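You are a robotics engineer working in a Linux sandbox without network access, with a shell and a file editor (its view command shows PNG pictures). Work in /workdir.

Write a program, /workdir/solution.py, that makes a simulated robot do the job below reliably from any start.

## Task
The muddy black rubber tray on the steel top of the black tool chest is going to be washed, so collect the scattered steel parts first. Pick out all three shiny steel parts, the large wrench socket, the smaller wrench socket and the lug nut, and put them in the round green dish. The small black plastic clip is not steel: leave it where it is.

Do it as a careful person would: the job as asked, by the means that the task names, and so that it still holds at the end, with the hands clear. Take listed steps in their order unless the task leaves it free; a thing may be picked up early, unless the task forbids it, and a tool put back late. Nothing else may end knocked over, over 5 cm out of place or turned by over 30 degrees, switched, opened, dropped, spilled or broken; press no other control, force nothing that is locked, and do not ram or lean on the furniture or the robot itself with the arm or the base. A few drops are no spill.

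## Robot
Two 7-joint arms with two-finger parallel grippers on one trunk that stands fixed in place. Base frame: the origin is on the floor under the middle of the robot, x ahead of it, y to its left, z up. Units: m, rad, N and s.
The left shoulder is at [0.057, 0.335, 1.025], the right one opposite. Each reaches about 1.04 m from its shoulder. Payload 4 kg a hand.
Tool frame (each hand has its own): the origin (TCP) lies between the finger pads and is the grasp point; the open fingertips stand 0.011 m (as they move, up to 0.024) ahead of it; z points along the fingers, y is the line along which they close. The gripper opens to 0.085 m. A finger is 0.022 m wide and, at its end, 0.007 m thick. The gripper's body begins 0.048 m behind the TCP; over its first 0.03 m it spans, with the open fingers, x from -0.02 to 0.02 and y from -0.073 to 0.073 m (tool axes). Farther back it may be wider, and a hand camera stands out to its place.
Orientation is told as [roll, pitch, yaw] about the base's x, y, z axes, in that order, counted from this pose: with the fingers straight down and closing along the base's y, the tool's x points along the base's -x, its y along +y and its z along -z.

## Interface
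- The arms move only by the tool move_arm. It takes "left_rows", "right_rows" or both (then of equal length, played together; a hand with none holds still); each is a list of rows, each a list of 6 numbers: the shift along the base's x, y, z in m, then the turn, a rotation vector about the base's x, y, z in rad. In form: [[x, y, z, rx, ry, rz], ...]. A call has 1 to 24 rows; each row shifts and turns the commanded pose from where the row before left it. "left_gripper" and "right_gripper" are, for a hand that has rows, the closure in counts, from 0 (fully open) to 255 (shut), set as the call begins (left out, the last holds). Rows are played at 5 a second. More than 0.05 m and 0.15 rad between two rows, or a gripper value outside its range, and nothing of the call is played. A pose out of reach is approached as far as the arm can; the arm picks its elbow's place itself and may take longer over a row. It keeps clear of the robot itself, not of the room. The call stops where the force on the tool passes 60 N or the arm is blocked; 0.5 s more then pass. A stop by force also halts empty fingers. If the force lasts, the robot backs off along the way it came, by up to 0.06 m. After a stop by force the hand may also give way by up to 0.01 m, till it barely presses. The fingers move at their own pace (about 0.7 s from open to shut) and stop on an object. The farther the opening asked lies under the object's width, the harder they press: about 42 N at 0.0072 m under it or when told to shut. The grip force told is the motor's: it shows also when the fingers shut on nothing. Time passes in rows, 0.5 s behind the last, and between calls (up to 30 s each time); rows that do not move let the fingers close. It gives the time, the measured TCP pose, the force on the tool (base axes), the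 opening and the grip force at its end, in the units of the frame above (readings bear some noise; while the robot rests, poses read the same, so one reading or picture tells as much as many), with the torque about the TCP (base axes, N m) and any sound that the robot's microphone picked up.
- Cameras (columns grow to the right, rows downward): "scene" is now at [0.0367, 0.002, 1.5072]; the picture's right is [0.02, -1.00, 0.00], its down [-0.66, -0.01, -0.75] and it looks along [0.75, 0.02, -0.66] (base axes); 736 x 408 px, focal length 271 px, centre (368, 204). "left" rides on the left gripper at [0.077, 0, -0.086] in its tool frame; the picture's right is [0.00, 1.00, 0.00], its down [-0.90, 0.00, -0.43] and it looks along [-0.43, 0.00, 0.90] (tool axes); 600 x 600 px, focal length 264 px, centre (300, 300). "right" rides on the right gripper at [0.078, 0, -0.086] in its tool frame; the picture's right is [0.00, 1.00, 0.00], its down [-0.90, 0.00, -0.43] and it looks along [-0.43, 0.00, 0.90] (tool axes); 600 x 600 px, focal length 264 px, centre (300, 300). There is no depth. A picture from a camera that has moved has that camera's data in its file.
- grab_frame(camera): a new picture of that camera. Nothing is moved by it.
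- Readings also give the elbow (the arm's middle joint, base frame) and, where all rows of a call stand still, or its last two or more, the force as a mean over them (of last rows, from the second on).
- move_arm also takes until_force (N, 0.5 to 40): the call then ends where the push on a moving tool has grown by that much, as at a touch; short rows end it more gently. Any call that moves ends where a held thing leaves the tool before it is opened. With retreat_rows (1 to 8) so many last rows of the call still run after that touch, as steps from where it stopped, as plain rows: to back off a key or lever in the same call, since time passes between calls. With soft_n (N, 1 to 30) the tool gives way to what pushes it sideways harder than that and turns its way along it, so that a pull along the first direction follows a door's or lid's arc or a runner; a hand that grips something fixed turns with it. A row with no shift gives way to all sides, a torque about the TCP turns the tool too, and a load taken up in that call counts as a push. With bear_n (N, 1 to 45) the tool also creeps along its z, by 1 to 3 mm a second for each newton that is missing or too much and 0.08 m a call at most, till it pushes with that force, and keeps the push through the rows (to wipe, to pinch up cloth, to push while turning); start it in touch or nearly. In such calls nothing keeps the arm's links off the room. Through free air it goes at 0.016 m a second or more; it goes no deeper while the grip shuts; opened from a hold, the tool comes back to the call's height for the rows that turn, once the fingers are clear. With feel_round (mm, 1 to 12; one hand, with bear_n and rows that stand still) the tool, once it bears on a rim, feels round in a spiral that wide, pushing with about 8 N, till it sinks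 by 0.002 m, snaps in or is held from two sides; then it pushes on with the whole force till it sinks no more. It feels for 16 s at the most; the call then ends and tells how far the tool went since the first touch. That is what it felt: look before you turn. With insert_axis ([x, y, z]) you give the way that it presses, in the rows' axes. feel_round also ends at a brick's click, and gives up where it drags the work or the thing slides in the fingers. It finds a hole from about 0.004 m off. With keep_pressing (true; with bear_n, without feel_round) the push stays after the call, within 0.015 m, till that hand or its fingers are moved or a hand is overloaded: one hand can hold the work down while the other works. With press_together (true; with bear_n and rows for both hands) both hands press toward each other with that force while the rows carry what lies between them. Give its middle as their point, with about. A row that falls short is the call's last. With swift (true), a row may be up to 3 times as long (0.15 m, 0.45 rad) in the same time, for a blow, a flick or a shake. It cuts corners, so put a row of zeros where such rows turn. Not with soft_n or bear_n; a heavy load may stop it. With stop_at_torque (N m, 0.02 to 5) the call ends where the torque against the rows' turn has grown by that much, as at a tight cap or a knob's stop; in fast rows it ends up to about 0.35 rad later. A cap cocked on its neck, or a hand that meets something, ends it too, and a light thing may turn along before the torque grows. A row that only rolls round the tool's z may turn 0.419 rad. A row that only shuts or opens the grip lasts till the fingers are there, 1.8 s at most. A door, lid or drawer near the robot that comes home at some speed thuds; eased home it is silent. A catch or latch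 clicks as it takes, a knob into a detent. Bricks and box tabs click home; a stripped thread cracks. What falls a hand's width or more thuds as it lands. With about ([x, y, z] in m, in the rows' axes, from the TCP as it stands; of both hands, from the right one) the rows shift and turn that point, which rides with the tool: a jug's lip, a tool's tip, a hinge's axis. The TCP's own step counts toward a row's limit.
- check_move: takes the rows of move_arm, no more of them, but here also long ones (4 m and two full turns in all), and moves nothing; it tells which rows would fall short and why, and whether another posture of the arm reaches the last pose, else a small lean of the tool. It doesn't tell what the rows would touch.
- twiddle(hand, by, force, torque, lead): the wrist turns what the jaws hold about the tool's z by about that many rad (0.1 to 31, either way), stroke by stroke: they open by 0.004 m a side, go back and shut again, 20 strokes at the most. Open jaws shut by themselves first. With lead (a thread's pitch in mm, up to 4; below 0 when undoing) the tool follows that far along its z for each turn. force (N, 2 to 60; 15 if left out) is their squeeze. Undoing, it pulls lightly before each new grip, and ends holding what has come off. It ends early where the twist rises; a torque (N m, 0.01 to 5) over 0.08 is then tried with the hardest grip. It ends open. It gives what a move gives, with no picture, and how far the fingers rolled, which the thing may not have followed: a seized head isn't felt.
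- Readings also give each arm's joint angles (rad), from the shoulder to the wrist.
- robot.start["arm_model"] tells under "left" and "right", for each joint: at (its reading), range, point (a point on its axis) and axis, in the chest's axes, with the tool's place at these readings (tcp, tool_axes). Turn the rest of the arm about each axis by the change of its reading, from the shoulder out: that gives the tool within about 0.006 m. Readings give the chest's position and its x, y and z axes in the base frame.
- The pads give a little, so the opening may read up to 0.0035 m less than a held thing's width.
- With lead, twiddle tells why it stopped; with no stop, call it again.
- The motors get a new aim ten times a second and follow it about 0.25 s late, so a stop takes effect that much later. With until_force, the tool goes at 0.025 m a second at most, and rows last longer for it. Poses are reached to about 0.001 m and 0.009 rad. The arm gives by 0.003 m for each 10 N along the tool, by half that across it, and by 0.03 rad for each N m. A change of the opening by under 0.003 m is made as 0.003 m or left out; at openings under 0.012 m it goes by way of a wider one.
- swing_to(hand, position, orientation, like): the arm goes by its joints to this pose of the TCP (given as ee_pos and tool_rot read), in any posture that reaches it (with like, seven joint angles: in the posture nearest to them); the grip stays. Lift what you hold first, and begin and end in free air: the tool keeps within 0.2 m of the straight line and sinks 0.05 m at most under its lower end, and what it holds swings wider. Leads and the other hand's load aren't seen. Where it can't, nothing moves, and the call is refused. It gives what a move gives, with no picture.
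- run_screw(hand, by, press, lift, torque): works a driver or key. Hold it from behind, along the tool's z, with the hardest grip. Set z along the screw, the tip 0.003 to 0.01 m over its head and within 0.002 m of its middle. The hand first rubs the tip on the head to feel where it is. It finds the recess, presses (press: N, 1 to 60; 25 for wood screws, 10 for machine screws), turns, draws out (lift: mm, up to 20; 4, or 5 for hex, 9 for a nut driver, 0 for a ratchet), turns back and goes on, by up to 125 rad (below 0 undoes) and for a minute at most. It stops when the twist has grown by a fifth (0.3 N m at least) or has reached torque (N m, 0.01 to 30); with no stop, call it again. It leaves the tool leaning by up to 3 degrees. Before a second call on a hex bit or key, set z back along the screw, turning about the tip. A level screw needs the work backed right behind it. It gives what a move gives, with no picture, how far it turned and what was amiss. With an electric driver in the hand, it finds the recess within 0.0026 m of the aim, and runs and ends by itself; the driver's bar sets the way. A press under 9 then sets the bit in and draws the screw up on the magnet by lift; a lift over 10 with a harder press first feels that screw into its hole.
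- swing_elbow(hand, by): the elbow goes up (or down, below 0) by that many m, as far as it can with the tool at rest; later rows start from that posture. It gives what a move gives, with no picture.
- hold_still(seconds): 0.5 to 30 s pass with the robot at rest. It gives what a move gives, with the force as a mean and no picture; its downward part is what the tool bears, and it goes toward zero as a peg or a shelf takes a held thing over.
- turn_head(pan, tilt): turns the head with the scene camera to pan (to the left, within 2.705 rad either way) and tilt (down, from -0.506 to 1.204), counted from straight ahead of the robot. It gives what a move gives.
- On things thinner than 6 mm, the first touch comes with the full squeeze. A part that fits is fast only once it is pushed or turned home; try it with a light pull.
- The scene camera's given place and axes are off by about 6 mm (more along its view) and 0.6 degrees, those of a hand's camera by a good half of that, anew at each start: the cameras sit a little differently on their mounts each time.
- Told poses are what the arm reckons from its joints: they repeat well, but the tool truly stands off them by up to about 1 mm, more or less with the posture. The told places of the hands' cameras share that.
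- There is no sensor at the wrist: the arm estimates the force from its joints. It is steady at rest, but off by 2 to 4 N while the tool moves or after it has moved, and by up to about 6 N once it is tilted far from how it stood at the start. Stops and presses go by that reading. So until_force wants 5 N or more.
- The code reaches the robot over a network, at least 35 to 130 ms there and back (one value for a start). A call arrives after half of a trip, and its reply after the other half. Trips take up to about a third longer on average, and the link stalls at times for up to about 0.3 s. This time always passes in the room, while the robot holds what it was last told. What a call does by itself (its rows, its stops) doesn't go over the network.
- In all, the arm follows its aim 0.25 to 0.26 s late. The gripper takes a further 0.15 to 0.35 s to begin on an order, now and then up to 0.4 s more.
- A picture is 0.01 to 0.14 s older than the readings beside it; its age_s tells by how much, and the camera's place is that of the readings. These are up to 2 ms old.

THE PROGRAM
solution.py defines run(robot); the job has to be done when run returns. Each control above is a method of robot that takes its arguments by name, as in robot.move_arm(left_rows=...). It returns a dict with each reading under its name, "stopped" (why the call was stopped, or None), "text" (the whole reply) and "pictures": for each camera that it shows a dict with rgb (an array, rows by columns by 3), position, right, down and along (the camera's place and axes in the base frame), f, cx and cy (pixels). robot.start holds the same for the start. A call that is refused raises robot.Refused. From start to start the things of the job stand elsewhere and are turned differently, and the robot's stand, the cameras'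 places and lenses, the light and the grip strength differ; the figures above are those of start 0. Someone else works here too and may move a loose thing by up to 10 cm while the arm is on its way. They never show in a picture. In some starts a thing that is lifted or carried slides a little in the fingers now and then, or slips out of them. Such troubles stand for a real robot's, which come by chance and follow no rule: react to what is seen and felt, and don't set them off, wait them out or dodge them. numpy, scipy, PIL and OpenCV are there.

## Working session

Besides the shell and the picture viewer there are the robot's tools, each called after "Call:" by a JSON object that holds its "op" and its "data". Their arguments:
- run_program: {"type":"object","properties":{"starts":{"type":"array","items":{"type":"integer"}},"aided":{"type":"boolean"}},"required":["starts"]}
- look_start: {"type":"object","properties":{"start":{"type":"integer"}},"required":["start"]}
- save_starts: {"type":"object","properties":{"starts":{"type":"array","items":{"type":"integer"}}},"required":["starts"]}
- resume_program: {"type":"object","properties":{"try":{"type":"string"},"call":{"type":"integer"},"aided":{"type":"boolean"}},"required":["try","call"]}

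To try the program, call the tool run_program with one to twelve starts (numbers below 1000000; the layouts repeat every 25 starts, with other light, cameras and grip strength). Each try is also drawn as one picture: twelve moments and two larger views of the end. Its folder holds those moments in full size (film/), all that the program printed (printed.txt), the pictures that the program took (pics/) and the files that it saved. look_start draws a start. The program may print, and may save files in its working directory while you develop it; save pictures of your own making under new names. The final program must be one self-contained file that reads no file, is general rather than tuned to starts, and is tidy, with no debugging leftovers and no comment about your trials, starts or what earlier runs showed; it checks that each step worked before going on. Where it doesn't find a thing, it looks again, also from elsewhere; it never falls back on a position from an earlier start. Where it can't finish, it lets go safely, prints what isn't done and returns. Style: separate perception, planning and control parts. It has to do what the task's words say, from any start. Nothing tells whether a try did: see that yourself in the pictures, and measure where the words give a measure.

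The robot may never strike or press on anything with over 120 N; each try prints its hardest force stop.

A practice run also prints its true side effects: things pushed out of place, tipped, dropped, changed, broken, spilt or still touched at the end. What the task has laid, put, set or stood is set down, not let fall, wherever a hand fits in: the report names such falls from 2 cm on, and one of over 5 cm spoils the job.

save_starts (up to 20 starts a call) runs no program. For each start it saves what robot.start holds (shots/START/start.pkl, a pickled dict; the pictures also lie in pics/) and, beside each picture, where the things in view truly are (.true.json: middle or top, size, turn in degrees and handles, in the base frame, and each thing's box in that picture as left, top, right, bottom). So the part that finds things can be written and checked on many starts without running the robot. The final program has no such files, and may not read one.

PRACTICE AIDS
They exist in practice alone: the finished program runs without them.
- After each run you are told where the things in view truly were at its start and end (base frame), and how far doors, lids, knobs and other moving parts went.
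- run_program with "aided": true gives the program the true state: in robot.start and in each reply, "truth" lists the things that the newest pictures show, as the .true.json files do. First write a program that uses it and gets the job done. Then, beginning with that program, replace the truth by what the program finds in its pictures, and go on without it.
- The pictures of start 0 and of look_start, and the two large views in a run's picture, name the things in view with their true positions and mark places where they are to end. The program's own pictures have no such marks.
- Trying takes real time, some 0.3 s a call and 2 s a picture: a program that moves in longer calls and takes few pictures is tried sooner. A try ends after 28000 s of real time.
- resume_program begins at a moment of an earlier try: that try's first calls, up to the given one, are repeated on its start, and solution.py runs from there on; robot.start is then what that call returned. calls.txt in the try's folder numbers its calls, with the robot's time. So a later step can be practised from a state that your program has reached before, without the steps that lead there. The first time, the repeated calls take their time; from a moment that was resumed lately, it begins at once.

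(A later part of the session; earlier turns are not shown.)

```bash
cd /workdir; cat dev/p1_percept.py
```

```text
# ======================================================================================
# Perception
# ======================================================================================

class Grid:
    """A patch of the chest top in square cells; columns run along x, rows along y."""

    def __init__(self, low, high, cell=0.001):
        self.cell = cell
        self.xy = np.stack(np.meshgrid(np.arange(low[0], high[0], cell), np.arange(low[1], high[1], cell)), -1)

    @classmethod
    def around(cls, centre, reach, cell=0.001):
        return cls(np.asarray(centre) - reach, np.asarray(centre) + reach, cell)

    def within(self, centre, reach):
        return distance(self.xy, centre) < reach

    def peak(self, score):
        """The best cell of a score map: its index, its place and its value."""
        index = np.unravel_index(np.argmax(score), score.shape)
        return index, self.xy[index].copy(), float(score[index])


class View:
    """One picture with its camera; a hand's view also knows which pixels its own gripper hides."""

    def __init__(self, picture, mount_error=(0, 0, 0), tool=None, opening=MAX_OPENING):
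        self.rgb = np.asarray(picture["rgb"], np.float32)[..., :3]
        self.axes = np.array([picture["right"], picture["down"], picture["along"]], float)
        self.position = np.asarray(picture["position"], float) + np.asarray(mount_error) @ self.axes
        self.focal = float(picture["f"])
        self.centre = np.array([picture["cx"], picture["cy"]]) - 0.5
        self.tool = tool
        self.free = np.ones(self.rgb.shape[:2], np.uint8)
        if tool is not None:
            position, axes = tool
            for side, body in product((-1, 1), gripper_sections(opening)):
                corners = [(x, side * y, z) for half, y0, y1, z in body for x in (-half, half) for y in (y0, y1)]
                self._hide(position + np.array(corners) @ axes.T)
            self.free = cv2.erode(self.free, np.ones((7, 7), np.uint8))

    def project(self, points):
        seen = (points - self.position) @ self.axes.T
        return self.centre + self.focal * seen[..., :2] / np.maximum(seen[..., 2:], 0.01)

    def _hide(self, corners):
        cv2.fillConvexPoly(self.free, cv2.convexHull(np.int32(np.round(self.project(corners)))), 0)

    def without(self, obstacles, floor):
        """The same view with some upright cylinders (centre, radius, top) hidden as well."""
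        view = copy(self)
        view.free = self.free.copy()
        for centre, radius, top in obstacles:
            ring = centre + circle_outline(radius + 0.003, 16)[0]
            view._hide(np.vstack([np.insert(ring, 2, height, axis=1) for height in (floor, top)]))
        return view

    def from_above(self, grid, height, masked=True):
        """The picture laid on the grid at a height (one, or one for each cell), and which cells it shows."""
        points = np.dstack([grid.xy, np.broadcast_to(height, grid.xy.shape[:2])])
        pixels = self.project(points).astype(np.float32)
        pixels_per_cell = grid.cell * self.focal / (self.position[2] - np.mean(height))
        source = cv2.GaussianBlur(self.rgb, (0, 0), max(0.3, 0.35 * pixels_per_cell))
        image = cv2.remap(source, pixels, None, cv2.INTER_LINEAR, borderMode=cv2.BORDER_REPLICATE)
        free = self.free if masked else np.ones_like(self.free)
        return image, cv2.remap(free, pixels, None, cv2.INTER_NEAREST).astype(np.float32)


def blur(image, sigma):
    return cv2.GaussianBlur(np.float32(image), (0, 0), sigma)


def gradient(image, sigma):
    smooth = blur(image, sigma)
    return cv2.Sobel(smooth, cv2.CV_32F, 1, 0) / 8, cv2.Sobel(smooth, cv2.CV_32F, 0, 1) / 8


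def sharp_edges(image, shown):
    """Three maps: the strength (0 to 1) of crisp edges, and that times cos and sin of their doubled direction.

    Mud and the blurred reflections in the steel top have soft edges, which count for little.
    """
    level = np.log(image + 25)
    gx, gy = gradient(level, 0.7)
    wide_x, wide_y = gradient(level, 2.5)
    power = (gx * gx + gy * gy).mean(-1) + 1e-9
    crisp = np.maximum(np.sqrt(power) - np.sqrt((wide_x ** 2 + wide_y ** 2).mean(-1)), 0) ** 2
    strength = shown * crisp / (crisp + 0.016 ** 2)
    return np.dstack([strength, strength * (gx * gx - gy * gy).mean(-1) / power,
                      strength * (2 * gx * gy).mean(-1) / power])


def colour_ratios(image):
    """Brownness, greenness and blueness of each pixel, free of its brightness."""
    red, green, blue = np.moveaxis(np.log(image + 10), -1, 0)
    return np.minimum(red - blue, 2.5 * (green - blue)), green - np.maximum(red, blue), blue - np.maximum(red, green)


def ramp(value, low, high):
    return np.float32(np.clip((value - low) / (high - low), 0, 1))


# ---- outlines and their matching -----------------------------------------------------

def circle_outline(radius, count=72):
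    """Points on an outline and the directions of its normals there."""
    normals = np.linspace(0, 2 * np.pi, count, endpoint=False)
    return radius * unit(normals).T, normals


def polygon_outline(corners, closed=True):
    corners = np.asarray(corners, float)
    points, normals = [], []
    for start, end in list(zip(corners, np.roll(corners, -1, 0)))[:None if closed else -1]:
        count = int(np.linalg.norm(end - start) / 0.001) + 1
        points.extend(start + np.outer((np.arange(count) + 0.5) / count, end - start))
        normals.extend([np.arctan2(start[0] - end[0], end[1] - start[1])] * count)
    return np.array(points), np.array(normals)


def outline_kernel(outlines, cell):
    """A filter that gives the weighted mean, along the outlines, of the edges that follow them."""
    half = int(max(np.abs(points).max() for (points, _), _ in outlines) / cell) + 3
    kernel = np.zeros((2 * half + 1, 2 * half + 1, 3), np.float32)
    for (points, normals), weight in outlines:
        value = weight / len(points) * np.column_stack([0 * normals, np.cos(2 * normals), np.sin(2 * normals)])
        base = np.floor(points / cell).astype(int)
        for step in ((0, 0), (0, 1), (1, 0), (1, 1)):
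            share = np.prod(1 - np.abs(points / cell - base - step), axis=1)
            column, row = (base + step + half).T
            np.add.at(kernel, (row, column), value * share[:, None])
    return kernel


def correlate(maps, kernel):
    return sum(cv2.filter2D(maps[..., k], -1, kernel[..., k], borderType=cv2.BORDER_CONSTANT)
               for k in range(kernel.shape[-1]) if kernel[..., k].any())


def shown_share(shown, radius, cell):
    size = 2 * int(radius / cell) + 1
    return cv2.boxFilter(shown, -1, (size, size), borderType=cv2.BORDER_CONSTANT)


def agree(scores, shown):
    """Joins the views' score maps, so that only what lies at the supposed height in two or more scores well."""
    if len(scores) == 1:
        return scores[0] * shown[0]
    total = sum(np.sqrt(np.maximum(0.5 * (score + cv2.dilate(score, np.ones((3, 3)))), 0)) * seen
                for score, seen in zip(scores, shown))
    return (total / np.maximum(np.sum(shown, 0), 2)) ** 2


def best_turn(grid, maps, yaws, allowed):
    index, xy, score = grid.peak(blur(np.max(maps, 0), 0.7) * allowed)
    return xy, float(yaws[np.argmax([turned[index] for turned in maps])]), score


# ---- the hand camera's mount ---------------------------------------------------------

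def pad_strip_outline():
    """Points and tangents (tool frame) round the light strips on the open pads' sides."""
    points, tangents = [], []
    for side in (-1, 1):
        corners = [(0.0442, -0.0265), (0.0442, 0.0085), (0.0497, 0.0085), (0.0497, -0.0265)][::side]
        corners = np.array([(PAD_HALF, side * y, z) for y, z in corners])
        for start, end in zip(corners, np.roll(corners, -1, 0)):
            for share in np.linspace(0.1, 0.9, 6 if start[2] == end[2] else 12):
                points.append(start + share * (end - start))
                tangents.append(end - start)
    return np.array(points), np.array(tangents)


def find_mount_error(views):
    """How far a hand's camera truly sits off its told place (its own axes), from where it sees the open pads."""
    points, tangents = pad_strip_outline()
    position, axes = views[0].tool
    seen = (position + points @ axes.T - views[0].position) @ views[0].axes.T
    ahead = seen + 1e-3 * tangents @ axes.T @ views[0].axes.T
    along = ahead[:, :2] / ahead[:, 2:] - seen[:, :2] / seen[:, 2:]
    along /= np.linalg.norm(along, axis=1, keepdims=True)
    against_room = points[:, 2] > points[:, 2].max() - 1e-6
    level = np.mean([np.log(view.rgb.mean(-1) + 10) for view in views], 0)

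    def match(slopes, errors):
        moved = seen - errors[:, None]
        column, row = np.moveaxis(views[0].centre + views[0].focal * moved[..., :2] / moved[..., 2:], -1, 0)
        gx, gy = (map_coordinates(slope, [row, column], order=1) for slope in slopes)
        step = gy * along[:, 0] - gx * along[:, 1]
        step = np.where(against_room, np.abs(step), step)
        return (np.sign(step) * np.sqrt(np.abs(step) + 0.003)).mean(1)

    sideways, depths = np.arange(-0.012, 0.0121, 0.001), np.arange(-0.024, 0.0241, 0.002)
    errors = np.stack(np.meshgrid(sideways, sideways, depths), -1).reshape(-1, 3)
    rough = errors[np.argmax(match(gradient(level, 2.0), errors))]
    slopes = gradient(level, 0.8)
    simplex = 1e3 * rough + np.vstack([np.zeros(3), 0.7 * np.eye(3)])
    fit = minimize(lambda mm: -match(slopes, mm[None] / 1e3)[0], simplex[0], method="Nelder-Mead",
                   options={"initial_simplex": simplex, "xatol": 0.02})
    return fit.x / 1e3 if -fit.fun > 0.2 else np.zeros(3)


# ---- tray and dish -------------------------------------------------------------------

def largest_patch(grid, mask, least_area):
    count, labels, stats, _ = cv2.connectedComponentsWithStats(np.uint8(mask))
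    if count < 2 or stats[1:, cv2.CC_STAT_AREA].max() * grid.cell ** 2 < least_area:
        return None
    return grid.xy[labels == 1 + np.argmax(stats[1:, cv2.CC_STAT_AREA])]


def balanced_top(view, grid, height):
    """The chest top from above with the colour cast taken out; most of it is grey."""
    image, shown = view.from_above(grid, height)
    level = np.log(image[shown > 0] + 10)
    cast = np.median(level - level.mean(-1, keepdims=True), 0)
    return (image + 10) / np.exp(cast) - 10, shown


def spot_tray(view, top):
    """The rough middle and direction of the tray from its mud, or None."""
    grid = Grid(*WORK_AREA, 0.004)
    image, shown = balanced_top(view, grid, top + TRAY_FLOOR)
    mud = blur(colour_ratios(image)[0] * shown > 0.22, 4) > 0.45
    patch = largest_patch(grid, mud, 0.012)
    if patch is None:
        return None
    long_axis = np.linalg.eigh(np.cov(patch.T))[1][:, 1]
    return patch.mean(0), float(np.arctan2(long_axis[1], long_axis[0]))


def spot_dish(view, top):
    """The rough middle of the dish from its colour, or None."""
    grid = Grid(*WORK_AREA, 0.004)
    image, shown = balanced_top(view, grid, top + 0.7 * DISH_RIM)
    green = blur(ramp(colour_ratios(image)[1], 0.2, 0.45) * shown, 2) > 0.5
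    patch = largest_patch(grid, green, 0.003)
    return None if patch is None else patch.mean(0)


def measure_top(views, bench):
    """The height of the chest top, from the level at which the views agree on the mud's pattern, or None."""
    grid = Grid.around(bench.tray_xy, 0.2, 0.002)
    muddy = bench.tray_depth(grid.xy) > 0.04
    heights = bench.top + np.arange(-0.04, 0.0401, 0.002)
    fits = []
    for height in heights:
        laid = [view.from_above(grid, height + TRAY_MUD) for view in views]
        brown = [colour_ratios(image)[0] for image, _ in laid]
        pattern = [np.clip(blur(b, 1) - blur(b, 5), -0.06, 0.06) * (shown * muddy) for b, (_, shown) in zip(brown, laid)]
        fits.append(np.mean([(a * b).sum() / (1e-9 + np.sqrt((a * a * (b != 0)).sum() * (b * b * (a != 0)).sum()))
                             for i, a in enumerate(pattern) for b in pattern[:i]]))
    best = int(np.argmax(fits))
    if fits[best] < 0.5 or best in (0, len(fits) - 1):
        return None
    before, peak, after = fits[best - 1:best + 2]
    return float(heights[best] + 0.001 * (before - after) / (before - 2 * peak + after))


def find_tray(views, bench):
    """The tray's middle and direction from the outer edge of its rim, near where it was thought to be, or None."""
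    grid = Grid.around(bench.tray_xy, 0.33, 0.002)
    laid = [view.from_above(grid, bench.top + TRAY_RIM - 0.001) for view in views]
    edges = sum(sharp_edges(*each) for each in laid) / np.maximum(sum(shown for _, shown in laid), 1)[..., None]
    angles = np.linspace(0, 2 * np.pi, 32, endpoint=False) + np.pi / 32
    corners = np.sign(unit(angles).T) * (TRAY_HALF - TRAY_CORNER) + (TRAY_CORNER - 0.003) * unit(angles).T
    yaws = bench.tray_yaw + np.radians(np.arange(-15, 15.1, 1.0))
    maps = [correlate(edges, outline_kernel([(polygon_outline(corners @ turn(yaw).T), 1.0)], grid.cell)) for yaw in yaws]
    xy, yaw, score = best_turn(grid, maps, yaws, grid.within(bench.tray_xy, 0.12))
    return (xy, yaw) if score > 0.15 else None


def find_dish(view, bench):
    """The dish's middle from its rim, with green inside, near where it was thought to be, or None."""
    grid = Grid.around(bench.dish_xy, 0.2)
    image, shown = view.from_above(grid, bench.top + DISH_RIM)
    green = ramp(colour_ratios(image)[1], 0.1, 0.35) * shown
    lined = cv2.dilate(green, np.ones((7, 7), np.uint8))[..., None] * sharp_edges(image, shown)
    rim = correlate(lined, outline_kernel([(circle_outline(DISH_RADIUS, 360), 1.0)], grid.cell))
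    offsets = distance(Grid.around((0, 0), 0.0705).xy, -0.0005)
    inside = np.float32((offsets < DISH_RADIUS - 0.001) & (offsets > DISH_RADIUS - 0.009))
    _, xy, score = grid.peak(blur(rim * cv2.filter2D(green, -1, inside / inside.sum()), 0.7))
    return xy if score > 0.08 else None


# ---- the small things ----------------------------------------------------------------

def standing_filters(kind, yaw, cell):
    """The edges on the top of a standing part."""
    if kind.bore:
        return [outline_kernel([(circle_outline(kind.width / 2), 0.7), (circle_outline(kind.bore), 0.3)], cell)]
    return [outline_kernel([(polygon_outline(kind.radius * unit(yaw + np.radians(np.arange(30, 360, 60))).T), 1.0)], cell)]


def lying_filters(kind, yaw, cell):
    """A part on its side: lengthwise streaks, crosswise ends, a socket's blue band or a nut's seat, and calm all round."""
    end, side = kind.length / 2, kind.width / 2
    reach = (int((np.hypot(end, side) + 0.010) / cell) + 0.5) * cell
    along, across = np.moveaxis((Grid.around((0, 0), reach, cell).xy + cell / 2) @ turn(yaw), -1, 0)
    outside = np.maximum(np.abs(along) - end, np.abs(across) - side)
    middle = np.abs(across) < 0.85 * side

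    def mean_over(region):
        return region / np.sum(region)

    def kernel(edges, crosswise, blue=0.0):
        return np.float32(np.dstack([edges, crosswise * np.cos(2 * yaw), crosswise * np.sin(2 * yaw), blue + 0 * edges]))

    around = mean_over((outside > 0.0035) & (outside < 0.0085))
    if kind.bore:
        streaks = mean_over((np.abs(along) < end - 0.002) & (outside < 0.001))
        ends = mean_over(np.exp(-((np.abs(along) - end) / 0.0018) ** 2) * middle)
        band = mean_over((np.abs(along + end - 0.009) < 0.002) & middle)
        return [kernel(0.35 * mean_over(outside < 0) - 0.55 * around, 0.35 * ends - 0.5 * streaks, 0.35 * band - 0.5 * around)]
    flats = mean_over((along > -0.4 * end) & (along < end) & (np.abs(across) < side + 0.002))
    head = mean_over(np.exp(-((along - end) / 0.002) ** 2) * middle)
    seat = mean_over((along > -end - 0.001) & (along < -0.3 * end) & middle)
    return [kernel(0.3 * flats - 0.6 * around, -0.7 * flats), kernel(0.3 * head - 0.6 * around, 0.7 * head),
            kernel(0.6 * seat - 0.6 * around, 0.4 * seat)]


def match_part(sought, reach, views, bench, floor=None, cell=0.001):
    """The best match of a part, standing or lying as the sought one does, within some reach of its place.

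    With a floor given, the part is taken to be in the hand, with its underside at that height.
    """
    kind, held = sought.kind, floor is not None
    grid = Grid.around(sought.xy, reach + 0.035, cell)
    allowed, others = grid.within(sought.xy, reach), [] if held else bench.obstacles(kind)
    for centre, radius, _ in others:
        allowed &= ~grid.within(centre, radius + 0.005)
    if sought.lying:
        filters, yaws, sure = lying_filters, np.arange(0, 360, 10), 0.30 if kind.bore else 0.15
        views, height, least_shown = [view.without(others, bench.top) for view in views], 0.65 * kind.width, 0.7
    else:
        filters, yaws, sure = standing_filters, [0] if kind.bore else np.arange(0, 60, 7.5), 0.40
        height, least_shown = kind.length, 0.85
    laid = [view.from_above(grid, (floor if held else bench.floor(grid.xy)) + height, not held) for view in views]
    cues = [np.dstack([sharp_edges(image, seen), seen * ramp(colour_ratios(image)[2], 0.15, 0.4)]) for image, seen in laid]
    shown = [shown_share(seen, 0.8 * sought.radius, cell) > least_shown for _, seen in laid]
    maps = []
    for yaw in np.radians(yaws):
        kernels = filters(kind, yaw, cell)
        responses = np.maximum([[correlate(cue, kernel) for kernel in kernels] for cue in cues], 0)
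        maps.append(agree(responses.prod(1) ** (1 / len(kernels)), shown))
    xy, yaw, score = best_turn(grid, maps, np.radians(yaws), allowed)
    return replace(sought, xy=xy, yaw=yaw, score=score / sure)


def confirm_part(part, views, bench):
    """The part as the views show it if it is where it was thought to be, else None."""
    seen = match_part(part, 0.012, views, bench)
    return seen if seen.score > 0.6 else None


def seek_part(kind, centre, reach, views, bench, first_views):
    """The best match of a part near a place, standing or lying; what lay there from the first is noted and left out."""
    standing = match_part(Part(kind, centre), reach, views, bench)
    if standing.score >= 1:
        return standing
    while True:
        lying = match_part(Part(kind, centre, lying=True), reach, views, bench)
        doubtful = lying.score > 0.6 and not kind.bore and bench.floor(lying.xy) == bench.top
        if not doubtful or all(match_part(lying, 0.008, [view], bench).score < 0.55 * lying.score for view in first_views):
            return max(standing, lying, key=lambda part: part.score)
        bench.bystanders.append(lying.xy)


def measure_sag(part, foot, view, bench):
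    """A held, upright part as it hangs and how far its underside is below the expected height, or None."""
    sags = np.arange(-0.004, 0.03, 0.002)
    matches = [match_part(part, 0.016, [view], bench, foot - sag, 0.0005) for sag in sags]
    best = int(np.argmax([match.score for match in matches]))
    return (matches[best], float(sags[best])) if matches[best].score > 0.6 else None


def find_clip(views, bench):
    """The clip's place from the rim of its flat foot, which is darker than its surroundings, or None."""
    grid = Grid.around(bench.tray_xy, 0.24)
    laid = [view.from_above(grid, bench.top + TRAY_FLOOR + 0.002) for view in views]
    kernel = outline_kernel([(circle_outline(CLIP_RADIUS), 1.0)], grid.cell)
    scores = []
    for image, seen in laid:
        level = np.log(image.mean(-1) + 25)
        dark = ramp(blur(level, 14) - blur(level, 4), -0.05, 0.1)
        scores.append(dark * correlate(sharp_edges(image, seen), kernel))
    shown = [shown_share(seen, CLIP_RADIUS, grid.cell) > 0.85 for _, seen in laid]
    allowed = bench.tray_depth(grid.xy) > TRAY_WALL[0]
    for part in bench.parts.values():
        allowed &= ~grid.within(part.xy, part.radius + 0.005)
    _, xy, score = grid.peak(blur(agree(scores, shown), 0.7) * allowed)
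    return xy if score > 0.35 else None
```

```bash
cd /workdir; cat dev/p2_plan.py
```

```text
# ======================================================================================
# Planning
# ======================================================================================

SHOULDERS = {"right": np.array([0.06, -0.335, 1.025]), "left": np.array([0.06, 0.335, 1.025])}
ARM_SPAN, HAND_LENGTH = 0.720, 0.3095       # shoulder to wrist, nearly stretched; wrist to TCP
LEANS = np.radians([35, 40, 45, 50, 55])    # the chest is too high for fingers that point straight down
GRASP_DEPTH = 0.012                         # a part's middle lies this far ahead of the TCP
HOVER = 0.090                               # TCP height over the chest top at which the fingers clear everything
TIP_GAP = 0.004                             # least height of the fingertips over the floor
RELEASE_SLACK = 0.006                       # each finger opens this far to let go
CARRY_MARGIN = 0.018                        # room under a carried part, which may slide down in the fingers
DISH_SLOTS = ((0.022, -0.022), (0.022, 0.026), (-0.022, 0.0))   # ahead and to the left, as the arm comes


@dataclass(frozen=True)
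class Pose:
    """A pose of a hand: the place between its pads, the TCP's height, and where to and how far the fingers lean."""
    xy: np.ndarray
    z: float
    heading: float
    lean: float

    @property
    def axes(self):
        ahead, sin, cos = unit(self.heading), np.sin(self.lean), np.cos(self.lean)
        return np.column_stack([[*(cos * ahead), sin], [ahead[1], -ahead[0], 0], [*(sin * ahead), -cos]])

    @property
    def tcp(self):
        return np.array([*(self.xy - GRASP_DEPTH * np.sin(self.lean) * unit(self.heading)), self.z])


@dataclass(frozen=True)
class Grasp:
    """How a hand takes a part: its pose, the part's width between the pads and the opening on the way down."""
    side: str
    part: Part
    pose: Pose
    width: float
    opening: float
    above_foot: float       # the TCP's height over the part's underside

    def part_at(self, pose):
        """The held part when the hand is at another pose of the same lean."""
        turned = pose.heading - self.pose.heading
        return replace(self.part, xy=pose.xy + turn(turned) @ (self.part.xy - self.pose.xy), yaw=self.part.yaw + turned)


def wrap(angle, period=2 * np.pi):
    return (angle + period / 2) % period - period / 2


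def bearing(side, xy):
    """The direction from an arm's shoulder to a place."""
    x, y = xy - SHOULDERS[side][:2]
    return float(np.arctan2(y, x))


def in_reach(side, pose):
    return distance(pose.tcp - HAND_LENGTH * pose.axes[:, 2], SHOULDERS[side]) < ARM_SPAN


def least_lean(side, xy, z, heading=None):
    """The least lean with which an arm gets to a place, or None."""
    heading = bearing(side, xy) if heading is None else heading
    return next((lean for lean in LEANS if in_reach(side, Pose(xy, z, heading, lean))), None)


def lean_for_dish(side, bench):
    """The least lean with which an arm gets all over the dish, or None."""
    far_side = bench.dish_xy + 0.025 * unit(bearing(side, bench.dish_xy))
    return least_lean(side, far_side, bench.top + HOVER)


# ---- where to look from --------------------------------------------------------------

def parking_pose(side, bench):
    outward = np.sign(SHOULDERS[side][1])
    return Pose(np.array([0.42, 0.55 * outward]), bench.top + 0.235, 0.5 * outward, LEANS[0])


def side_for(xy, bench):
    """The hand that looks at a place and works there: the one on the dish's side, if it gets there."""
    near, far = sorted(SHOULDERS, key=lambda side: distance(bench.dish_xy, SHOULDERS[side][:2]))
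    if in_reach(near, Pose(xy, bench.top + HOVER, bearing(near, xy), LEANS[2])):
        return near
    return min((near, far), key=lambda side: distance(xy, SHOULDERS[side][:2]))


def viewpoints(side, spot, offsets, bench):
    """Poses that look at a spot; each offset is (back from it, to its left, above the chest top)."""
    heading = bearing(side, spot)
    poses = []
    for back, left, height in offsets:
        while True:
            xy = spot + turn(heading) @ (-back, left)
            lean = least_lean(side, xy, bench.top + height, heading)
            if lean is not None and lean <= LEANS[2]:
                break
            back += 0.01
        poses.append(Pose(xy, bench.top + height, heading, lean))
    return poses


def search_spots(guess, bench):
    """Spots that cover the tray, the dish and the chest top round them, the nearest to the guess first."""
    low = np.minimum(bench.tray_xy - (0.15, 0.21), bench.dish_xy - 0.10)
    high = np.maximum(bench.tray_xy + (0.10, 0.21), bench.dish_xy + 0.05)
    columns, rows = (np.linspace(a, b, int((b - a) / 0.13) + 2) for a, b in zip(low, high))
    lattice = np.stack(np.meshgrid(columns, rows), -1).reshape(-1, 2)
    return [guess, *sorted(lattice, key=lambda spot: distance(spot, guess))]


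# ---- room for the hand ---------------------------------------------------------------

def finger_points(width, opening):
    """Points (tool frame) on the underside of the space that the fingers sweep between two openings."""
    points = []
    for gap in {width, (width + opening) / 2, opening}:
        for first, last in np.array(gripper_sections(gap)[:3]):
            for half, inner, outer, z in np.linspace(first, last, 8):
                points.extend((-half, y, z) for y in np.linspace(inner, outer, 4))
        half, inner, outer, z = gripper_sections(gap)[0][0]
        points.extend((x, y, z) for x in (-half / 2, 0, half / 2, half) for y in np.linspace(inner, outer, 3))
    return np.vstack([points, np.array(points) * (1, -1, 1)])


def clearance(points, bench, ignored):
    """How far the nearest of the points stays from the walls of tray and dish and from the small things."""
    xy, height = points[:, :2], points[:, 2] - bench.top
    gaps = []
    for depth, floor, rim, walls in ((bench.tray_depth(xy), TRAY_FLOOR, TRAY_RIM, TRAY_WALL),
                                     (bench.dish_depth(xy), DISH_FLOOR, DISH_RIM, DISH_WALL)):
        gaps.append(np.max([-depth, depth - np.interp(height, (floor, rim), walls), height - rim], 0))
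    for centre, radius, top in bench.obstacles(ignored):
        gaps.append(np.maximum(distance(xy, centre) - radius, points[:, 2] - top))
    return float(np.min(gaps))


def ways_to_grip(part, outward):
    """Headings from which to take a part, each with the part's width between the pads and a cost."""
    for heading in outward + np.radians(np.arange(-100, 101, 5 if part.lying else 10)):
        cost = 0.002 * abs(heading - outward)
        if not part.lying:
            off_flats = 0 if part.kind.bore else abs(wrap(heading + np.pi / 2 - part.yaw, np.pi / 3))
            yield heading, part.kind.width, cost + 0.004 * off_flats
            continue
        across, by_ends = abs(wrap(heading - part.yaw, np.pi)), abs(wrap(heading + np.pi / 2 - part.yaw, np.pi))
        if across < np.radians(25):
            yield heading, part.kind.width, cost + 0.008 * across
        elif by_ends < np.radians(10):
            yield heading, part.kind.length, cost + 0.002 + 0.015 * by_ends


def plan_grasps(part, bench, blocked):
    """Grasps of a part with their clearances, the best first; those like a blocked one come late."""
    floor = bench.floor(part.xy)
    highest = part.height / 2 - 0.005 if part.lying else part.height - 0.008
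    tip_heights = [height for height in TIP_GAP + np.arange(0, 0.03, 0.007) if height <= max(highest, TIP_GAP)]
    swept, options = {}, []
    for side in SHOULDERS:
        for_dish = lean_for_dish(side, bench)
        for heading, width, cost in ways_to_grip(part, bearing(side, part.xy)):
            lean = least_lean(side, part.xy, bench.top + HOVER, heading)
            if lean is None:
                continue
            lean = max(lean, for_dish or 0)
            cost += 0.008 * (lean - LEANS[0]) + 0.005 * (for_dish is None)
            cost += 0.004 * sum(distance(old.part.xy, part.xy) < 0.015 and abs(old.pose.heading - heading) < 0.3
                                for old in blocked)
            spread = np.ptp(part.outline() @ unit(heading + np.pi / 2))
            for slack, tip_height, shift in product((0.014, 0.008, 0.004), tip_heights, (0, -0.005, 0.005)):
                opening = round(spread + 2 * slack, 3)
                if (width, opening) not in swept:
                    swept[width, opening] = finger_points(width, opening)
                above_foot = tip_height + tip_lead(width) * np.cos(lean) + PAD_HALF * np.sin(lean)
                pose = Pose(part.xy + shift * unit(heading), floor + above_foot, heading, lean)
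                room = clearance(pose.tcp + swept[width, opening] @ pose.axes.T, bench, part.kind)
                merit = min(room, 0.7 * slack) - cost - 0.2 * (tip_height - TIP_GAP) - 0.3 * abs(shift)
                options.append((merit, room, Grasp(side, part, pose, width, opening, above_foot)))
    return [(room, grasp) for _, room, grasp in sorted(options, key=lambda option: -option[0])]


def plan_release(grasp, bench, spots, wish, enough, shunned=()):
    """The pose in which to set a held part down: at one of the spots, near the wish, with enough room; or None."""
    fingers = finger_points(grasp.width, grasp.width + 2 * RELEASE_SLACK)
    best, best_merit = None, -np.inf
    for spot, swing in product(sorted(spots, key=lambda xy: distance(xy, wish)), np.radians([0, -20, 20, -40, 40])):
        cost = 0.08 * distance(spot, wish) + 0.002 * abs(swing)
        floor = bench.floor(spot)
        pose = Pose(spot, floor + grasp.above_foot, bearing(grasp.side, wish) + swing, grasp.pose.lean)
        if enough - cost <= best_merit or any(distance(spot, xy) < 0.015 for xy in shunned):
            continue
        if not in_reach(grasp.side, replace(pose, z=bench.top + HOVER)):
            continue
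        foot = np.insert(grasp.part_at(pose).outline(), 2, floor, axis=1)
        room = clearance(np.vstack([foot, pose.tcp + fingers @ pose.axes.T]), bench, grasp.part.kind)
        if min(room, enough) - cost > best_merit:
            best, best_merit = pose, min(room, enough) - cost
    return best


def plan_into_dish(grasp, bench, shunned=()):
    """Where in the dish a held part goes: the far side fills first, so that the hand has room for the last part."""
    taken = sum(bench.in_dish(part) for part in bench.parts.values() if part.kind != grasp.part.kind)
    wish = bench.dish_xy + turn(bearing(grasp.side, bench.dish_xy)) @ DISH_SLOTS[taken]
    spots = Grid.around(bench.dish_xy, DISH_RADIUS, 0.003).xy.reshape(-1, 2)
    return plan_release(grasp, bench, spots[bench.dish_depth(spots) > DISH_WALL[0] + grasp.part.radius], wish, 0.007, shunned)


def plan_onto_tray(grasp, bench, shunned=()):
    """A free place on the tray, toward the dish, from where either hand can take a part."""
    towards = bench.dish_xy - bench.tray_xy
    wish = bench.tray_xy + 0.06 * towards / np.linalg.norm(towards)
    spots = Grid.around(bench.tray_xy, TRAY_HALF[0], 0.01).xy.reshape(-1, 2)
    return plan_release(grasp, bench, spots[bench.tray_depth(spots) > 0.05], wish, 0.02, shunned)


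def carry_height(grasp, start, end, bench):
    """The TCP's height at which a held part clears all that lies on the straight way between two places."""
    way = np.linspace(start, end, 100)
    tops = [top for centre, radius, top in bench.obstacles(grasp.part.kind)
            if distance(way, centre).min() < radius + grasp.part.radius + 0.004]
    return max([bench.top + DISH_RIM, *tops]) + CARRY_MARGIN + grasp.above_foot
```

```bash
cd /workdir; cat dev/p3_control.py
```

```text
# ======================================================================================
# Control
# ======================================================================================

TOOL_AT_ZERO = np.diag([-1.0, 1.0, -1.0])
ELBOW_UP = [-0.5, 0.2, 0.0, 1.2, 0.0, 1.2, 0.0]
MAX_ROWS = 24
HEAD_POSES = ((0.0, 0.65), (-0.4, 0.65), (0.4, 0.65), (0.0, 0.95), (0.0, 0.35))

# Sets of views of a spot: (back from it, to its left, above the chest top).
TRAY_VIEWS = (((0.17, -0.06, 0.155), (0.12, 0.08, 0.155), (0.04, 0.0, 0.155)),
              ((0.20, 0.05, 0.165), (0.12, -0.10, 0.155), (0.06, 0.05, 0.165)))
DISH_VIEWS = ((0.07, 0.0, 0.150), (0.16, 0.10, 0.155), (0.27, 0.04, 0.155))
WIDE_VIEWS = ((0.12, -0.04, 0.140), (0.10, 0.04, 0.140), (0.02, 0.0, 0.140))
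CLOSE_VIEWS = ((0.06, -0.03, 0.100), (0.04, 0.03, 0.100))

ORDER = (SMALL_SOCKET, LUG_NUT, LARGE_SOCKET)       # the large socket needs the middle of the dish, so it is last
MAX_TRIES = 9


class Setback(Exception):
    """A step has not worked out; its weight is the number of tries that it uses up."""

    def __init__(self, what, weight=1):
        super().__init__(what)
        self.weight = weight


class Arm:
    """One arm with its gripper and camera."""

    def __init__(self, robot, side):
        self.robot, self.side, self.readings = robot, side, robot.start
        self.pad_views = [View(robot.start["pictures"][side], tool=self.tool)]
        self.mount_error = np.zeros(3)
        self.parked = False
        self.grasp = None

    @property
    def position(self):
        return np.array(self.readings[f"{self.side}_ee_pos"])

    @property
    def axes(self):
        return Rotation.from_euler("xyz", self.readings[f"{self.side}_tool_rot"]).as_matrix() @ TOOL_AT_ZERO

    @property
    def tool(self):
        return self.position, self.axes

    @property
    def opening(self):
        return self.readings[f"{self.side}_gripper_width"]

    @property
    def holding(self):
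        return self.opening > 0.012 and self.readings[f"{self.side}_grip_force"] > 5

    @property
    def between_pads(self):
        return (self.position + GRASP_DEPTH * self.axes[:, 2])[:2]

    def _row_to(self, position, axes):
        return np.concatenate([position - self.position, Rotation.from_matrix(axes @ self.axes.T).as_rotvec()])

    def _play(self, rows, opening=None, **options):
        if opening is not None:
            options[f"{self.side}_gripper"] = int(np.clip(255 * (1 - opening / MAX_OPENING), 0, 255))
        self.readings = self.robot.move_arm(**{f"{self.side}_rows": rows}, **options)
        self.parked = False
        return self.readings["stopped"]

    def move(self, position, axes, step=0.04, **options):
        """Goes straight to a pose of the tool; gives the reason if it was stopped on the way."""
        whole = self._row_to(position, axes)
        count = int(max(np.linalg.norm(whole[:3]) / step, np.linalg.norm(whole[3:]) / 0.12)) + 1
        for played in range(0, count, MAX_ROWS):
            stopped = self._play([(whole / count).tolist()] * min(MAX_ROWS, count - played), **options)
            if stopped:
                return stopped
        return None

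    def rise(self, z):
        if self.position[2] < z - 0.003:
            self.move(np.array([*self.position[:2], z]), self.axes, 0.02)

    def set_opening(self, opening):
        self._play([[0.0] * 6], opening)

    def wait(self):
        self.readings = self.robot.hold_still(seconds=0.5)

    def reaches(self, first, second):
        """Whether the arm can go to one pose and on from there to another of the same orientation."""
        rows = [self._row_to(first.tcp, first.axes).tolist(), [*(second.tcp - first.tcp).tolist(), 0.0, 0.0, 0.0]]
        return "fall short" not in self.robot.check_move(**{f"{self.side}_rows": rows})["text"]

    def travel(self, pose, bench):
        """Takes the empty hand up, opens it and goes over everything to a pose."""
        self.rise(bench.top + HOVER)
        stopped = self.move(pose.tcp, pose.axes, opening=MAX_OPENING)
        if stopped:
            raise Setback(f"the {self.side} hand was stopped on its way: {stopped}")

    def unfold(self, bench):
        """Brings the hand from its first pose to the parking pose, with the camera on top."""
        pose = parking_pose(self.side, bench)
        orientation = Rotation.from_matrix(pose.axes @ TOOL_AT_ZERO).as_euler("xyz").tolist()
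        try:
            self.readings = self.robot.swing_to(hand=self.side, position=pose.tcp.tolist(), orientation=orientation,
                                                like=ELBOW_UP)
        except self.robot.Refused:
            self.travel(pose, bench)
        self.parked = True

    def park(self, bench):
        if not self.parked:
            self.travel(parking_pose(self.side, bench), bench)
            self.parked = True

    def _snap(self):
        """Takes a picture at rest; the first few with open fingers also show how the camera sits on its mount."""
        self.wait()
        picture = self.robot.grab_frame(camera=self.side)["pictures"][self.side]
        if self.opening > MAX_OPENING - 0.002 and len(self.pad_views) < 4:
            self.pad_views.append(View(picture, tool=self.tool))
            self.mount_error = find_mount_error(self.pad_views)
        return picture, self.tool, self.opening

    def look(self):
        picture, tool, opening = self._snap()
        return View(picture, self.mount_error, tool, opening)

    def look_from(self, poses, bench):
        shots = []
        for pose in poses:
            self.travel(pose, bench)
            shots.append(self._snap())
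        return [View(picture, self.mount_error, tool, opening) for picture, tool, opening in shots]


class Job:
    """The steps of the job, each of which checks its outcome and raises a Setback where it is amiss."""

    def __init__(self, robot):
        self.robot = robot
        self.arms = {side: Arm(robot, side) for side in SHOULDERS}
        self.bench = Bench()
        self.first_views = []       # the chest top before anything was carried over it
        self.blocked = []           # grasps that have failed
        self.set_down = set()       # kinds that were last let go of on the dish's floor
        self.in_dish = set()        # kinds that were seen in the dish since

    # ---- looking ---------------------------------------------------------------------

    def take_arm(self, side):
        """One arm, after the other has made way."""
        for arm in self.arms.values():
            if arm.side != side:
                arm.park(self.bench)
        return self.arms[side]

    def look_at(self, spot, offsets):
        arm = self.take_arm(side_for(spot, self.bench))
        return arm.look_from(viewpoints(arm.side, spot, offsets, self.bench), self.bench)

    def look_round(self, spot):
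        """What a spotting function finds with the head camera, which looks about until it does."""
        for pan, tilt in HEAD_POSES:
            self.robot.turn_head(pan=pan, tilt=tilt)
            found = spot(View(self.robot.grab_frame(camera="scene")["pictures"]["scene"]), self.bench.top)
            if found is not None:
                return found
        return None

    def update_dish(self, views):
        """Takes the dish's place from the nearest view that shows it; tells whether one did."""
        for view in sorted(views, key=lambda view: distance(view.position[:2], self.bench.dish_xy)):
            xy = find_dish(view, self.bench) if distance(view.position[:2], self.bench.dish_xy) < 0.25 else None
            if xy is not None:
                self.bench.move_dish(xy)
                return True
        return False

    def survey_tray(self):
        """Measures the chest's height and the tray, and finds the clip and the parts that stand on it."""
        bench, missing = self.bench, [kind for kind in ORDER if kind not in self.set_down]
        for offsets in TRAY_VIEWS:
            views = self.look_at(bench.tray_xy, offsets)
            bench.top = measure_top(views, bench) or bench.top
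            tray = find_tray(views, bench)
            bench.tray_xy, bench.tray_yaw = tray or (bench.tray_xy, bench.tray_yaw)
            for kind in sorted(missing, key=lambda kind: -kind.width):
                part = match_part(Part(kind, bench.tray_xy), 0.22, views, bench)
                if part.score >= 1:
                    bench.parts[kind] = part
                    missing.remove(kind)
            self.update_clip(views)
            if tray and not missing and bench.clip_xy is not None:
                break
        return views

    def update_clip(self, views):
        xy = find_clip(views, self.bench)
        if xy is not None:
            self.bench.clip_xy = xy

    def prepare(self):
        bench = self.bench
        for arm in self.arms.values():
            arm.unfold(bench)
        tray, bench.dish_xy = self.look_round(spot_tray), self.look_round(spot_dish)
        if tray is None or bench.dish_xy is None:
            raise Setback("the tray or the dish was not found")
        bench.tray_xy, bench.tray_yaw = tray
        dish_views = self.look_at(bench.dish_xy, DISH_VIEWS)
        self.first_views = dish_views + self.survey_tray()
        self.update_dish(dish_views)

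    def inspect(self, kind, spot, offsets):
        """The best match of a part round a spot, and the views that show it."""
        views = self.look_at(spot, offsets)
        self.update_dish(views)
        return seek_part(kind, spot, 0.13, views, self.bench, self.first_views), views

    def locate(self, kind):
        """Finds a part from close by: first where it is thought to be, then farther and farther off."""
        bench = self.bench
        known = bench.parts.get(kind, Part(kind, bench.tray_xy))
        if known.score > 0:
            views = self.look_at(known.xy, CLOSE_VIEWS)
            part = match_part(known, 0.012, views, bench)
            if part.score >= (0.6 if kind in self.set_down else 1):
                return self.note(part, views)
        likeliest = replace(known, score=0.0)
        for spot in search_spots(known.xy, bench):
            part, views = self.inspect(kind, spot, WIDE_VIEWS)
            if part.score > 0.7:
                part, views = self.inspect(kind, part.xy, CLOSE_VIEWS)
            if part.score >= 1:
                return self.note(part, views)
            likeliest = max(likeliest, part, key=lambda match: match.score)
        if likeliest.score < 0.75:
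            raise Setback(f"the {kind.name} was not found", 5)
        return self.note(likeliest, [])

    def note(self, part, views):
        """Takes note of a part's place, and of the things next to it, which may have been moved as well."""
        bench = self.bench
        bench.parts[part.kind] = part
        if views:
            for other in list(bench.parts.values()):
                if other.kind != part.kind and distance(other.xy, part.xy) < 0.07:
                    seen = confirm_part(other, views, bench)
                    seen = seen or seek_part(other.kind, other.xy, 0.06, views, bench, self.first_views)
                    bench.parts[other.kind] = seen if seen.score > 0.6 else other
            self.update_clip(views)
        return part

    # ---- handling --------------------------------------------------------------------

    def hover_pose(self, pose):
        return replace(pose, z=self.bench.top + HOVER)

    def choose_grasp(self, part, least_room):
        """The best grasp that leaves the fingers enough room and that an arm can reach, or None."""
        roomy = [grasp for room, grasp in plan_grasps(part, self.bench, self.blocked) if room >= least_room]
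        asked = set()
        for grasp in roomy:
            if (grasp.side, grasp.pose.heading) not in asked:
                asked.add((grasp.side, grasp.pose.heading))
                if self.take_arm(grasp.side).reaches(self.hover_pose(grasp.pose), grasp.pose):
                    return grasp
        return None

    def pick(self, arm, grasp):
        bench, name = self.bench, grasp.part.kind.name
        arm.travel(self.hover_pose(grasp.pose), bench)
        part = match_part(grasp.part, 0.012, [arm.look()], bench)
        if part.score < 0.6 * min(grasp.part.score, 1):
            raise Setback(f"the {name} is not under the hand")
        if not part.lying:
            grasp = replace(grasp, part=part, pose=replace(grasp.pose, xy=grasp.pose.xy + part.xy - grasp.part.xy))
        pose = grasp.pose
        arm.set_opening(grasp.opening)
        arm.move(replace(pose, z=pose.z + 0.045).tcp, pose.axes, 0.02)
        arm.move(pose.tcp, pose.axes, 0.02, until_force=8)
        self.blocked.append(grasp)
        if distance(arm.position, pose.tcp) > 0.006:
            raise Setback(f"the fingers met something beside the {name}")
        arm.set_opening(0.0)
        if not arm.holding or not -0.004 < arm.opening - grasp.width < 0.0045:
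            arm.set_opening(grasp.opening)
            raise Setback(f"the fingers did not close on the {name}")
        self.blocked.pop()
        self.set_down.discard(part.kind)
        arm.grasp = replace(grasp, above_foot=grasp.above_foot + arm.position[2] - pose.z)

    def check_hold(self, arm):
        if not arm.holding:
            kind, arm.grasp = arm.grasp.part.kind, None
            self.bench.parts[kind] = Part(kind, arm.between_pads)
            raise Setback(f"the {kind.name} slipped from the fingers")

    def carry(self, arm, pose):
        """Takes the held part straight to a pose, as long as it stays in the fingers."""
        for _ in range(3):
            stopped = arm.move(pose.tcp, pose.axes, 0.02)
            self.check_hold(arm)
            if not stopped:
                return
        raise Setback(f"the {arm.side} hand was stopped on its way: {stopped}")

    def look_at_hold(self, arm):
        """Looks at how the held part hangs, since it may have slid; gives the view."""
        view = arm.look()
        self.check_hold(arm)
        grasp, ahead = arm.grasp, arm.axes[:2, 2]
        here = replace(grasp.pose, xy=arm.between_pads, z=arm.position[2], heading=np.arctan2(ahead[1], ahead[0]))
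        hold = None if grasp.part.lying else measure_sag(grasp.part_at(here), here.z - grasp.above_foot, view, self.bench)
        if hold is not None:
            arm.grasp = replace(grasp, pose=here, part=hold[0], above_foot=grasp.above_foot + max(hold[1] - 0.003, 0))
        return view

    def go_over(self, arm, pose):
        """Carries the held part, as low as is safe, to above a pose."""
        if pose is None:
            raise Setback(f"no place for the {arm.grasp.part.kind.name} is in reach")
        z = carry_height(arm.grasp, arm.between_pads, pose.xy, self.bench)
        if z > arm.position[2] + 0.003:
            arm.rise(z)
            self.check_hold(arm)
        self.carry(arm, replace(pose, z=max(z, arm.position[2])))

    def lower(self, arm, pose):
        """Lowers the held part until it bears on something; tells whether that is the floor."""
        for _ in range(3):
            stopped = arm.move(replace(pose, z=pose.z - 0.007).tcp, pose.axes, 0.01, until_force=6)
            self.check_hold(arm)
            if not stopped or "left the tool" not in stopped:
                break
        return arm.position[2] < pose.z + 0.014

    def let_go(self, arm, pose):
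        part, arm.grasp = arm.grasp.part_at(pose), None
        self.bench.parts[part.kind] = replace(part, score=1.0)
        arm.set_opening(arm.opening + 2 * RELEASE_SLACK)
        arm.rise(self.bench.top + HOVER)

    def deliver(self, arm, to_dish):
        """Lifts the held part and sets it down in the dish or, for the other hand to take over, on the tray."""
        plan, kind, shunned = plan_into_dish if to_dish else plan_onto_tray, arm.grasp.part.kind, []
        for _ in range(3):
            arm.rise(carry_height(arm.grasp, arm.between_pads, arm.between_pads, self.bench))
            self.check_hold(arm)
            self.look_at_hold(arm)
            self.go_over(arm, plan(arm.grasp, self.bench, shunned))
            view = self.look_at_hold(arm)
            if to_dish and not self.update_dish([view]):
                self.find_dish_again(arm)
            pose = plan(arm.grasp, self.bench, shunned)
            self.go_over(arm, pose)
            if self.lower(arm, pose):
                self.let_go(arm, pose)
                if to_dish:
                    self.set_down.add(kind)
                return
            shunned.append(pose.xy)
        raise Setback(f"the {kind.name} met something on its way down")

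    def find_dish_again(self, arm):
        """Looks for the dish from higher up and farther back, with the part still in the hand."""
        back = -0.08 * unit(bearing(arm.side, arm.between_pads))
        arm.move(arm.position + (*back, 0.04), arm.axes, 0.02)
        if not self.update_dish([self.look_at_hold(arm)]):
            xy = self.look_round(spot_dish)
            if xy is not None:
                self.bench.move_dish(xy)
            raise Setback("the dish is not where it was")

    def free_hands(self):
        """After a setback: sets down what a hand still holds, on the tray or else where it is, and lifts the hands."""
        for arm in self.arms.values():
            try:
                if arm.grasp is not None:
                    self.deliver(arm, to_dish=False)
            except Setback:
                if arm.grasp is not None:
                    arm.move(np.array([*arm.position[:2], self.bench.top + 0.02]), arm.axes, 0.01, until_force=6)
                    self.let_go(arm, replace(arm.grasp.pose, xy=arm.between_pads))
            arm.rise(self.bench.top + HOVER)

    # ---- the whole job ---------------------------------------------------------------

    def advance(self, kind):
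        """Looks at a part and, unless it has been set down in the dish, takes it there or a stage nearer."""
        part = self.locate(kind)
        there = self.bench.in_dish(part)
        grasp = None if there and kind in self.set_down else self.choose_grasp(part, 0.003 if there else -0.002)
        if grasp is not None:
            arm = self.take_arm(grasp.side)
            self.pick(arm, grasp)
            for_dish = lean_for_dish(arm.side, self.bench)
            self.deliver(arm, to_dish=for_dish is not None and for_dish <= grasp.pose.lean)
        elif there:
            self.in_dish.add(kind)
        else:
            raise Setback(f"there is no room to grip the {kind.name}", 3)

    def check_dish(self):
        """A last look: a part that the dish no longer shows has to be looked for again."""
        views = self.look_at(self.bench.dish_xy, CLOSE_VIEWS)
        self.update_dish(views)
        for kind in list(self.in_dish):
            seen = confirm_part(self.bench.parts[kind], views, self.bench)
            if seen is None or not self.bench.in_dish(seen):
                self.in_dish.remove(kind)

    def collect(self):
        tries, checks = dict.fromkeys(ORDER, 0), 2
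        while True:
            waiting = [kind for kind in ORDER if kind not in self.in_dish and tries[kind] < MAX_TRIES]
            if not waiting:
                if not checks:
                    return
                checks -= 1
                before = len(self.in_dish)
                self.check_dish()
                if len(self.in_dish) == before:
                    return
                continue
            kind = min(waiting, key=lambda kind: tries[kind] // 5)
            try:
                self.advance(kind)
                tries[kind] += 0.5
            except Setback as setback:
                print(f"Looking again: {setback}.")
                tries[kind] += setback.weight
                self.free_hands()


def run(robot):
    job = Job(robot)
    try:
        job.prepare()
        job.collect()
    except (Setback, robot.Refused) as trouble:
        print(f"Stopped: {trouble}.")
        job.free_hands()
    for arm in job.arms.values():
        with suppress(Setback, robot.Refused):
            arm.park(job.bench)
    left = [kind.name for kind in ORDER if kind not in job.in_dish]
    print(f"Not done, not seen in the dish: {', '.join(left)}." if left else "All three steel parts are in the dish.")
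```

```bash
cd /workdir; cat runs/008_start25/printed.txt | cut -c1-200
```

```text
      TRUTH 0 socket0.037 ([0.685, 0.24, 1.043], 0, -90.0)
      TRUTH 0 detergent dish0.031 ([0.795, -0.273, 1.031], 0, 137.0)
      TRUTH 0 socket0.027 ([0.605, 0.01, 1.041], 0, -90.0)
      TRUTH 0 lug nut0.019 ([0.695, 0.12, 1.039], 0, -90.0)
   spot_tray ([0.6288 0.1175], 1.6726)
   spot_dish [ 0.7725 -0.2742]
      TRUTH 2 molded floor liner0.028 ([0.645, 0.12, 1.03], 0, -90.0)
      TRUTH 3 trim clip0.019 ([0.585, 0.16, 1.032], 0, -90.0)
   measure_top 1.0147
   find_tray ([0.6528 0.1235], 1.5679)
   find_clip [0.5898 0.1615]
   find_dish [ 0.8015 -0.2742]
   find_clip [0.5898 0.1605]
locate smaller socket[0.6088 0.0115] yaw 0 s 2.05
choose_grasp G right P[0.609 0.012] z 1.051 h 32 l 35 w 0.0265 o 0.055 af 0.0294
pick None | right [0.6021 0.0079 1.0511] w 0.0267 t 58.8
      ! move_arm 60.2 stopped in row 3 (right hand): the held thing left the tool; the commanded pose is now the
Looking again: the smaller socket slipped from the fingers.
   seek_part smaller socket[0.6083 0.012 ] yaw 0 s 2.07
   seek_part smaller socket[0.6073 0.012 ] yaw 0 s 2.06
   find_clip [0.5898 0.1615]
locate smaller socket[0.6073 0.012 ] yaw 0 s 2.06
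choose_grasp G right P[0.607 0.012] z 1.051 h 32 l 35 w 0.0265 o 0.055 af 0.0294
pick None | right [0.6014 0.0082 1.0508] w 0.0267 t 84.0
   measure_sag (smaller socket[0.6075 0.0116] yaw 0 s 1.50, 0.0000)
   plan_release P[ 0.824 -0.281] z 1.048 h 3 l 35
   measure_sag (smaller socket[ 0.8237 -0.2823] yaw 0 s 1.68, 0.0020)
   find_dish [ 0.7995 -0.2742]
   plan_release P[ 0.822 -0.281] z 1.048 h 3 l 35
      ! move_arm 97.1 stopped in row 6 (right hand): the force on the tool changed by as much as was asked; the 
lower True | right [ 0.8161 -0.2818  1.048 ] w 0.0264 t 97.1
      TRUTH 19 socket0.027 ([0.819, -0.282, 1.038], 0, -130.0)
   find_clip None
locate smaller socket[ 0.8232 -0.2821] yaw 0 s 1.92
   find_clip None
locate lug nut[0.6978 0.1205] yaw 30 s 1.78
choose_grasp G right P[0.698 0.121] z 1.051 h 56 l 35 w 0.019 o 0.05 af 0.0297
pick None | right [0.6949 0.118  1.0503] w 0.0215 t 121.2
   measure_sag (lug nut[0.6975 0.1213] yaw 30 s 1.56, 0.0000)
   plan_release P[ 0.789 -0.272] z 1.047 h -13 l 35
   measure_sag (lug nut[ 0.787  -0.2703] yaw 30 s 1.54, 0.0040)
   find_dish [ 0.7995 -0.2742]
   plan_release P[ 0.786 -0.275] z 1.048 h 7 l 35
      ! move_arm 137.2 stopped in row 6 (right hand): the force on the tool changed by as much as was asked; the 
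lower True | right [ 0.7801 -0.2763  1.0479] w 0.0212 t 137.2
      TRUTH 26 lug nut0.019 ([0.78, -0.276, 1.036], 0, -131.0)
   confirm_part smaller socket[ 0.8222 -0.2821] yaw 0 s 2.00
   find_clip None
locate lug nut[ 0.784 -0.276] yaw 53 s 1.60
   find_clip None
locate large socket[0.6888 0.2415] yaw 0 s 2.11
choose_grasp G right P[0.689 0.242] z 1.050 h 43 l 40 w 0.0365 o 0.065 af 0.0283
pick None | right [0.6828 0.2369 1.049 ] w 0.0357 t 161.9
   measure_sag (large socket[0.6885 0.2416] yaw 0 s 1.71, 0.0020)
   plan_release P[ 0.789 -0.275] z 1.046 h 5 l 40
   measure_sag (large socket[ 0.7889 -0.2758] yaw 0 s 1.72, 0.0080)
   find_dish [ 0.7995 -0.2742]
   plan_release P[ 0.786 -0.275] z 1.051 h 5 l 40
      ! move_arm 179.5 stopped in row 4 (right hand): the force on the tool changed by as much as was asked; the 
lower False | right [ 0.7788 -0.2751  1.0833] w 0.0351 t 179.5
   measure_sag (large socket[ 0.7845 -0.2752] yaw 0 s 1.69, 0.0020)
   plan_release P[ 0.825 -0.284] z 1.051 h -15 l 40
   measure_sag (large socket[ 0.8238 -0.2838] yaw 0 s 1.84, 0.0020)
   find_dish None
   measure_sag (large socket[ 0.7433 -0.289 ] yaw 0 s 1.55, 0.0060)
   find_dish [ 0.8005 -0.2752]
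   plan_release P[ 0.823 -0.282] z 1.054 h -15 l 40
      ! move_arm 196.1 stopped in row 7 (right hand): the force on the tool changed by as much as was asked; the 
lower False | right [ 0.8159 -0.2803  1.0913] w 0.0351 t 196.1
   measure_sag (large socket[ 0.821  -0.2821] yaw 0 s 1.67, 0.0020)
   plan_release P[ 0.772 -0.3  ] z 1.054 h 45 l 40
   measure_sag (large socket[ 0.7713 -0.3023] yaw 0 s 1.60, 0.0020)
   find_dish [ 0.7995 -0.2722]
   plan_release P[ 0.771 -0.249] z 1.054 h -35 l 40
      ! move_arm 210.9 stopped in row 7 (right hand): the force on the tool changed by as much as was asked; the 
lower True | right [ 0.7651 -0.2448  1.0645] w 0.0351 t 210.9
      TRUTH 38 socket0.037 ([0.772, -0.248, 1.04], 0, -163.0)
   confirm_part smaller socket[ 0.8232 -0.2821] yaw 0 s 2.05
   confirm_part lug nut[ 0.785 -0.277] yaw 53 s 1.48
   find_clip None
locate large socket[ 0.7762 -0.2479] yaw 0 s 1.61
   find_dish [ 0.7995 -0.2742]
   confirm_part lug nut[ 0.784 -0.277] yaw 53 s 1.28
   confirm_part smaller socket[ 0.8232 -0.2821] yaw 0 s 2.02
   confirm_part large socket[ 0.7752 -0.2479] yaw 0 s 1.78
All three steel parts are in the dish.
cpu 21 pictures 42
```

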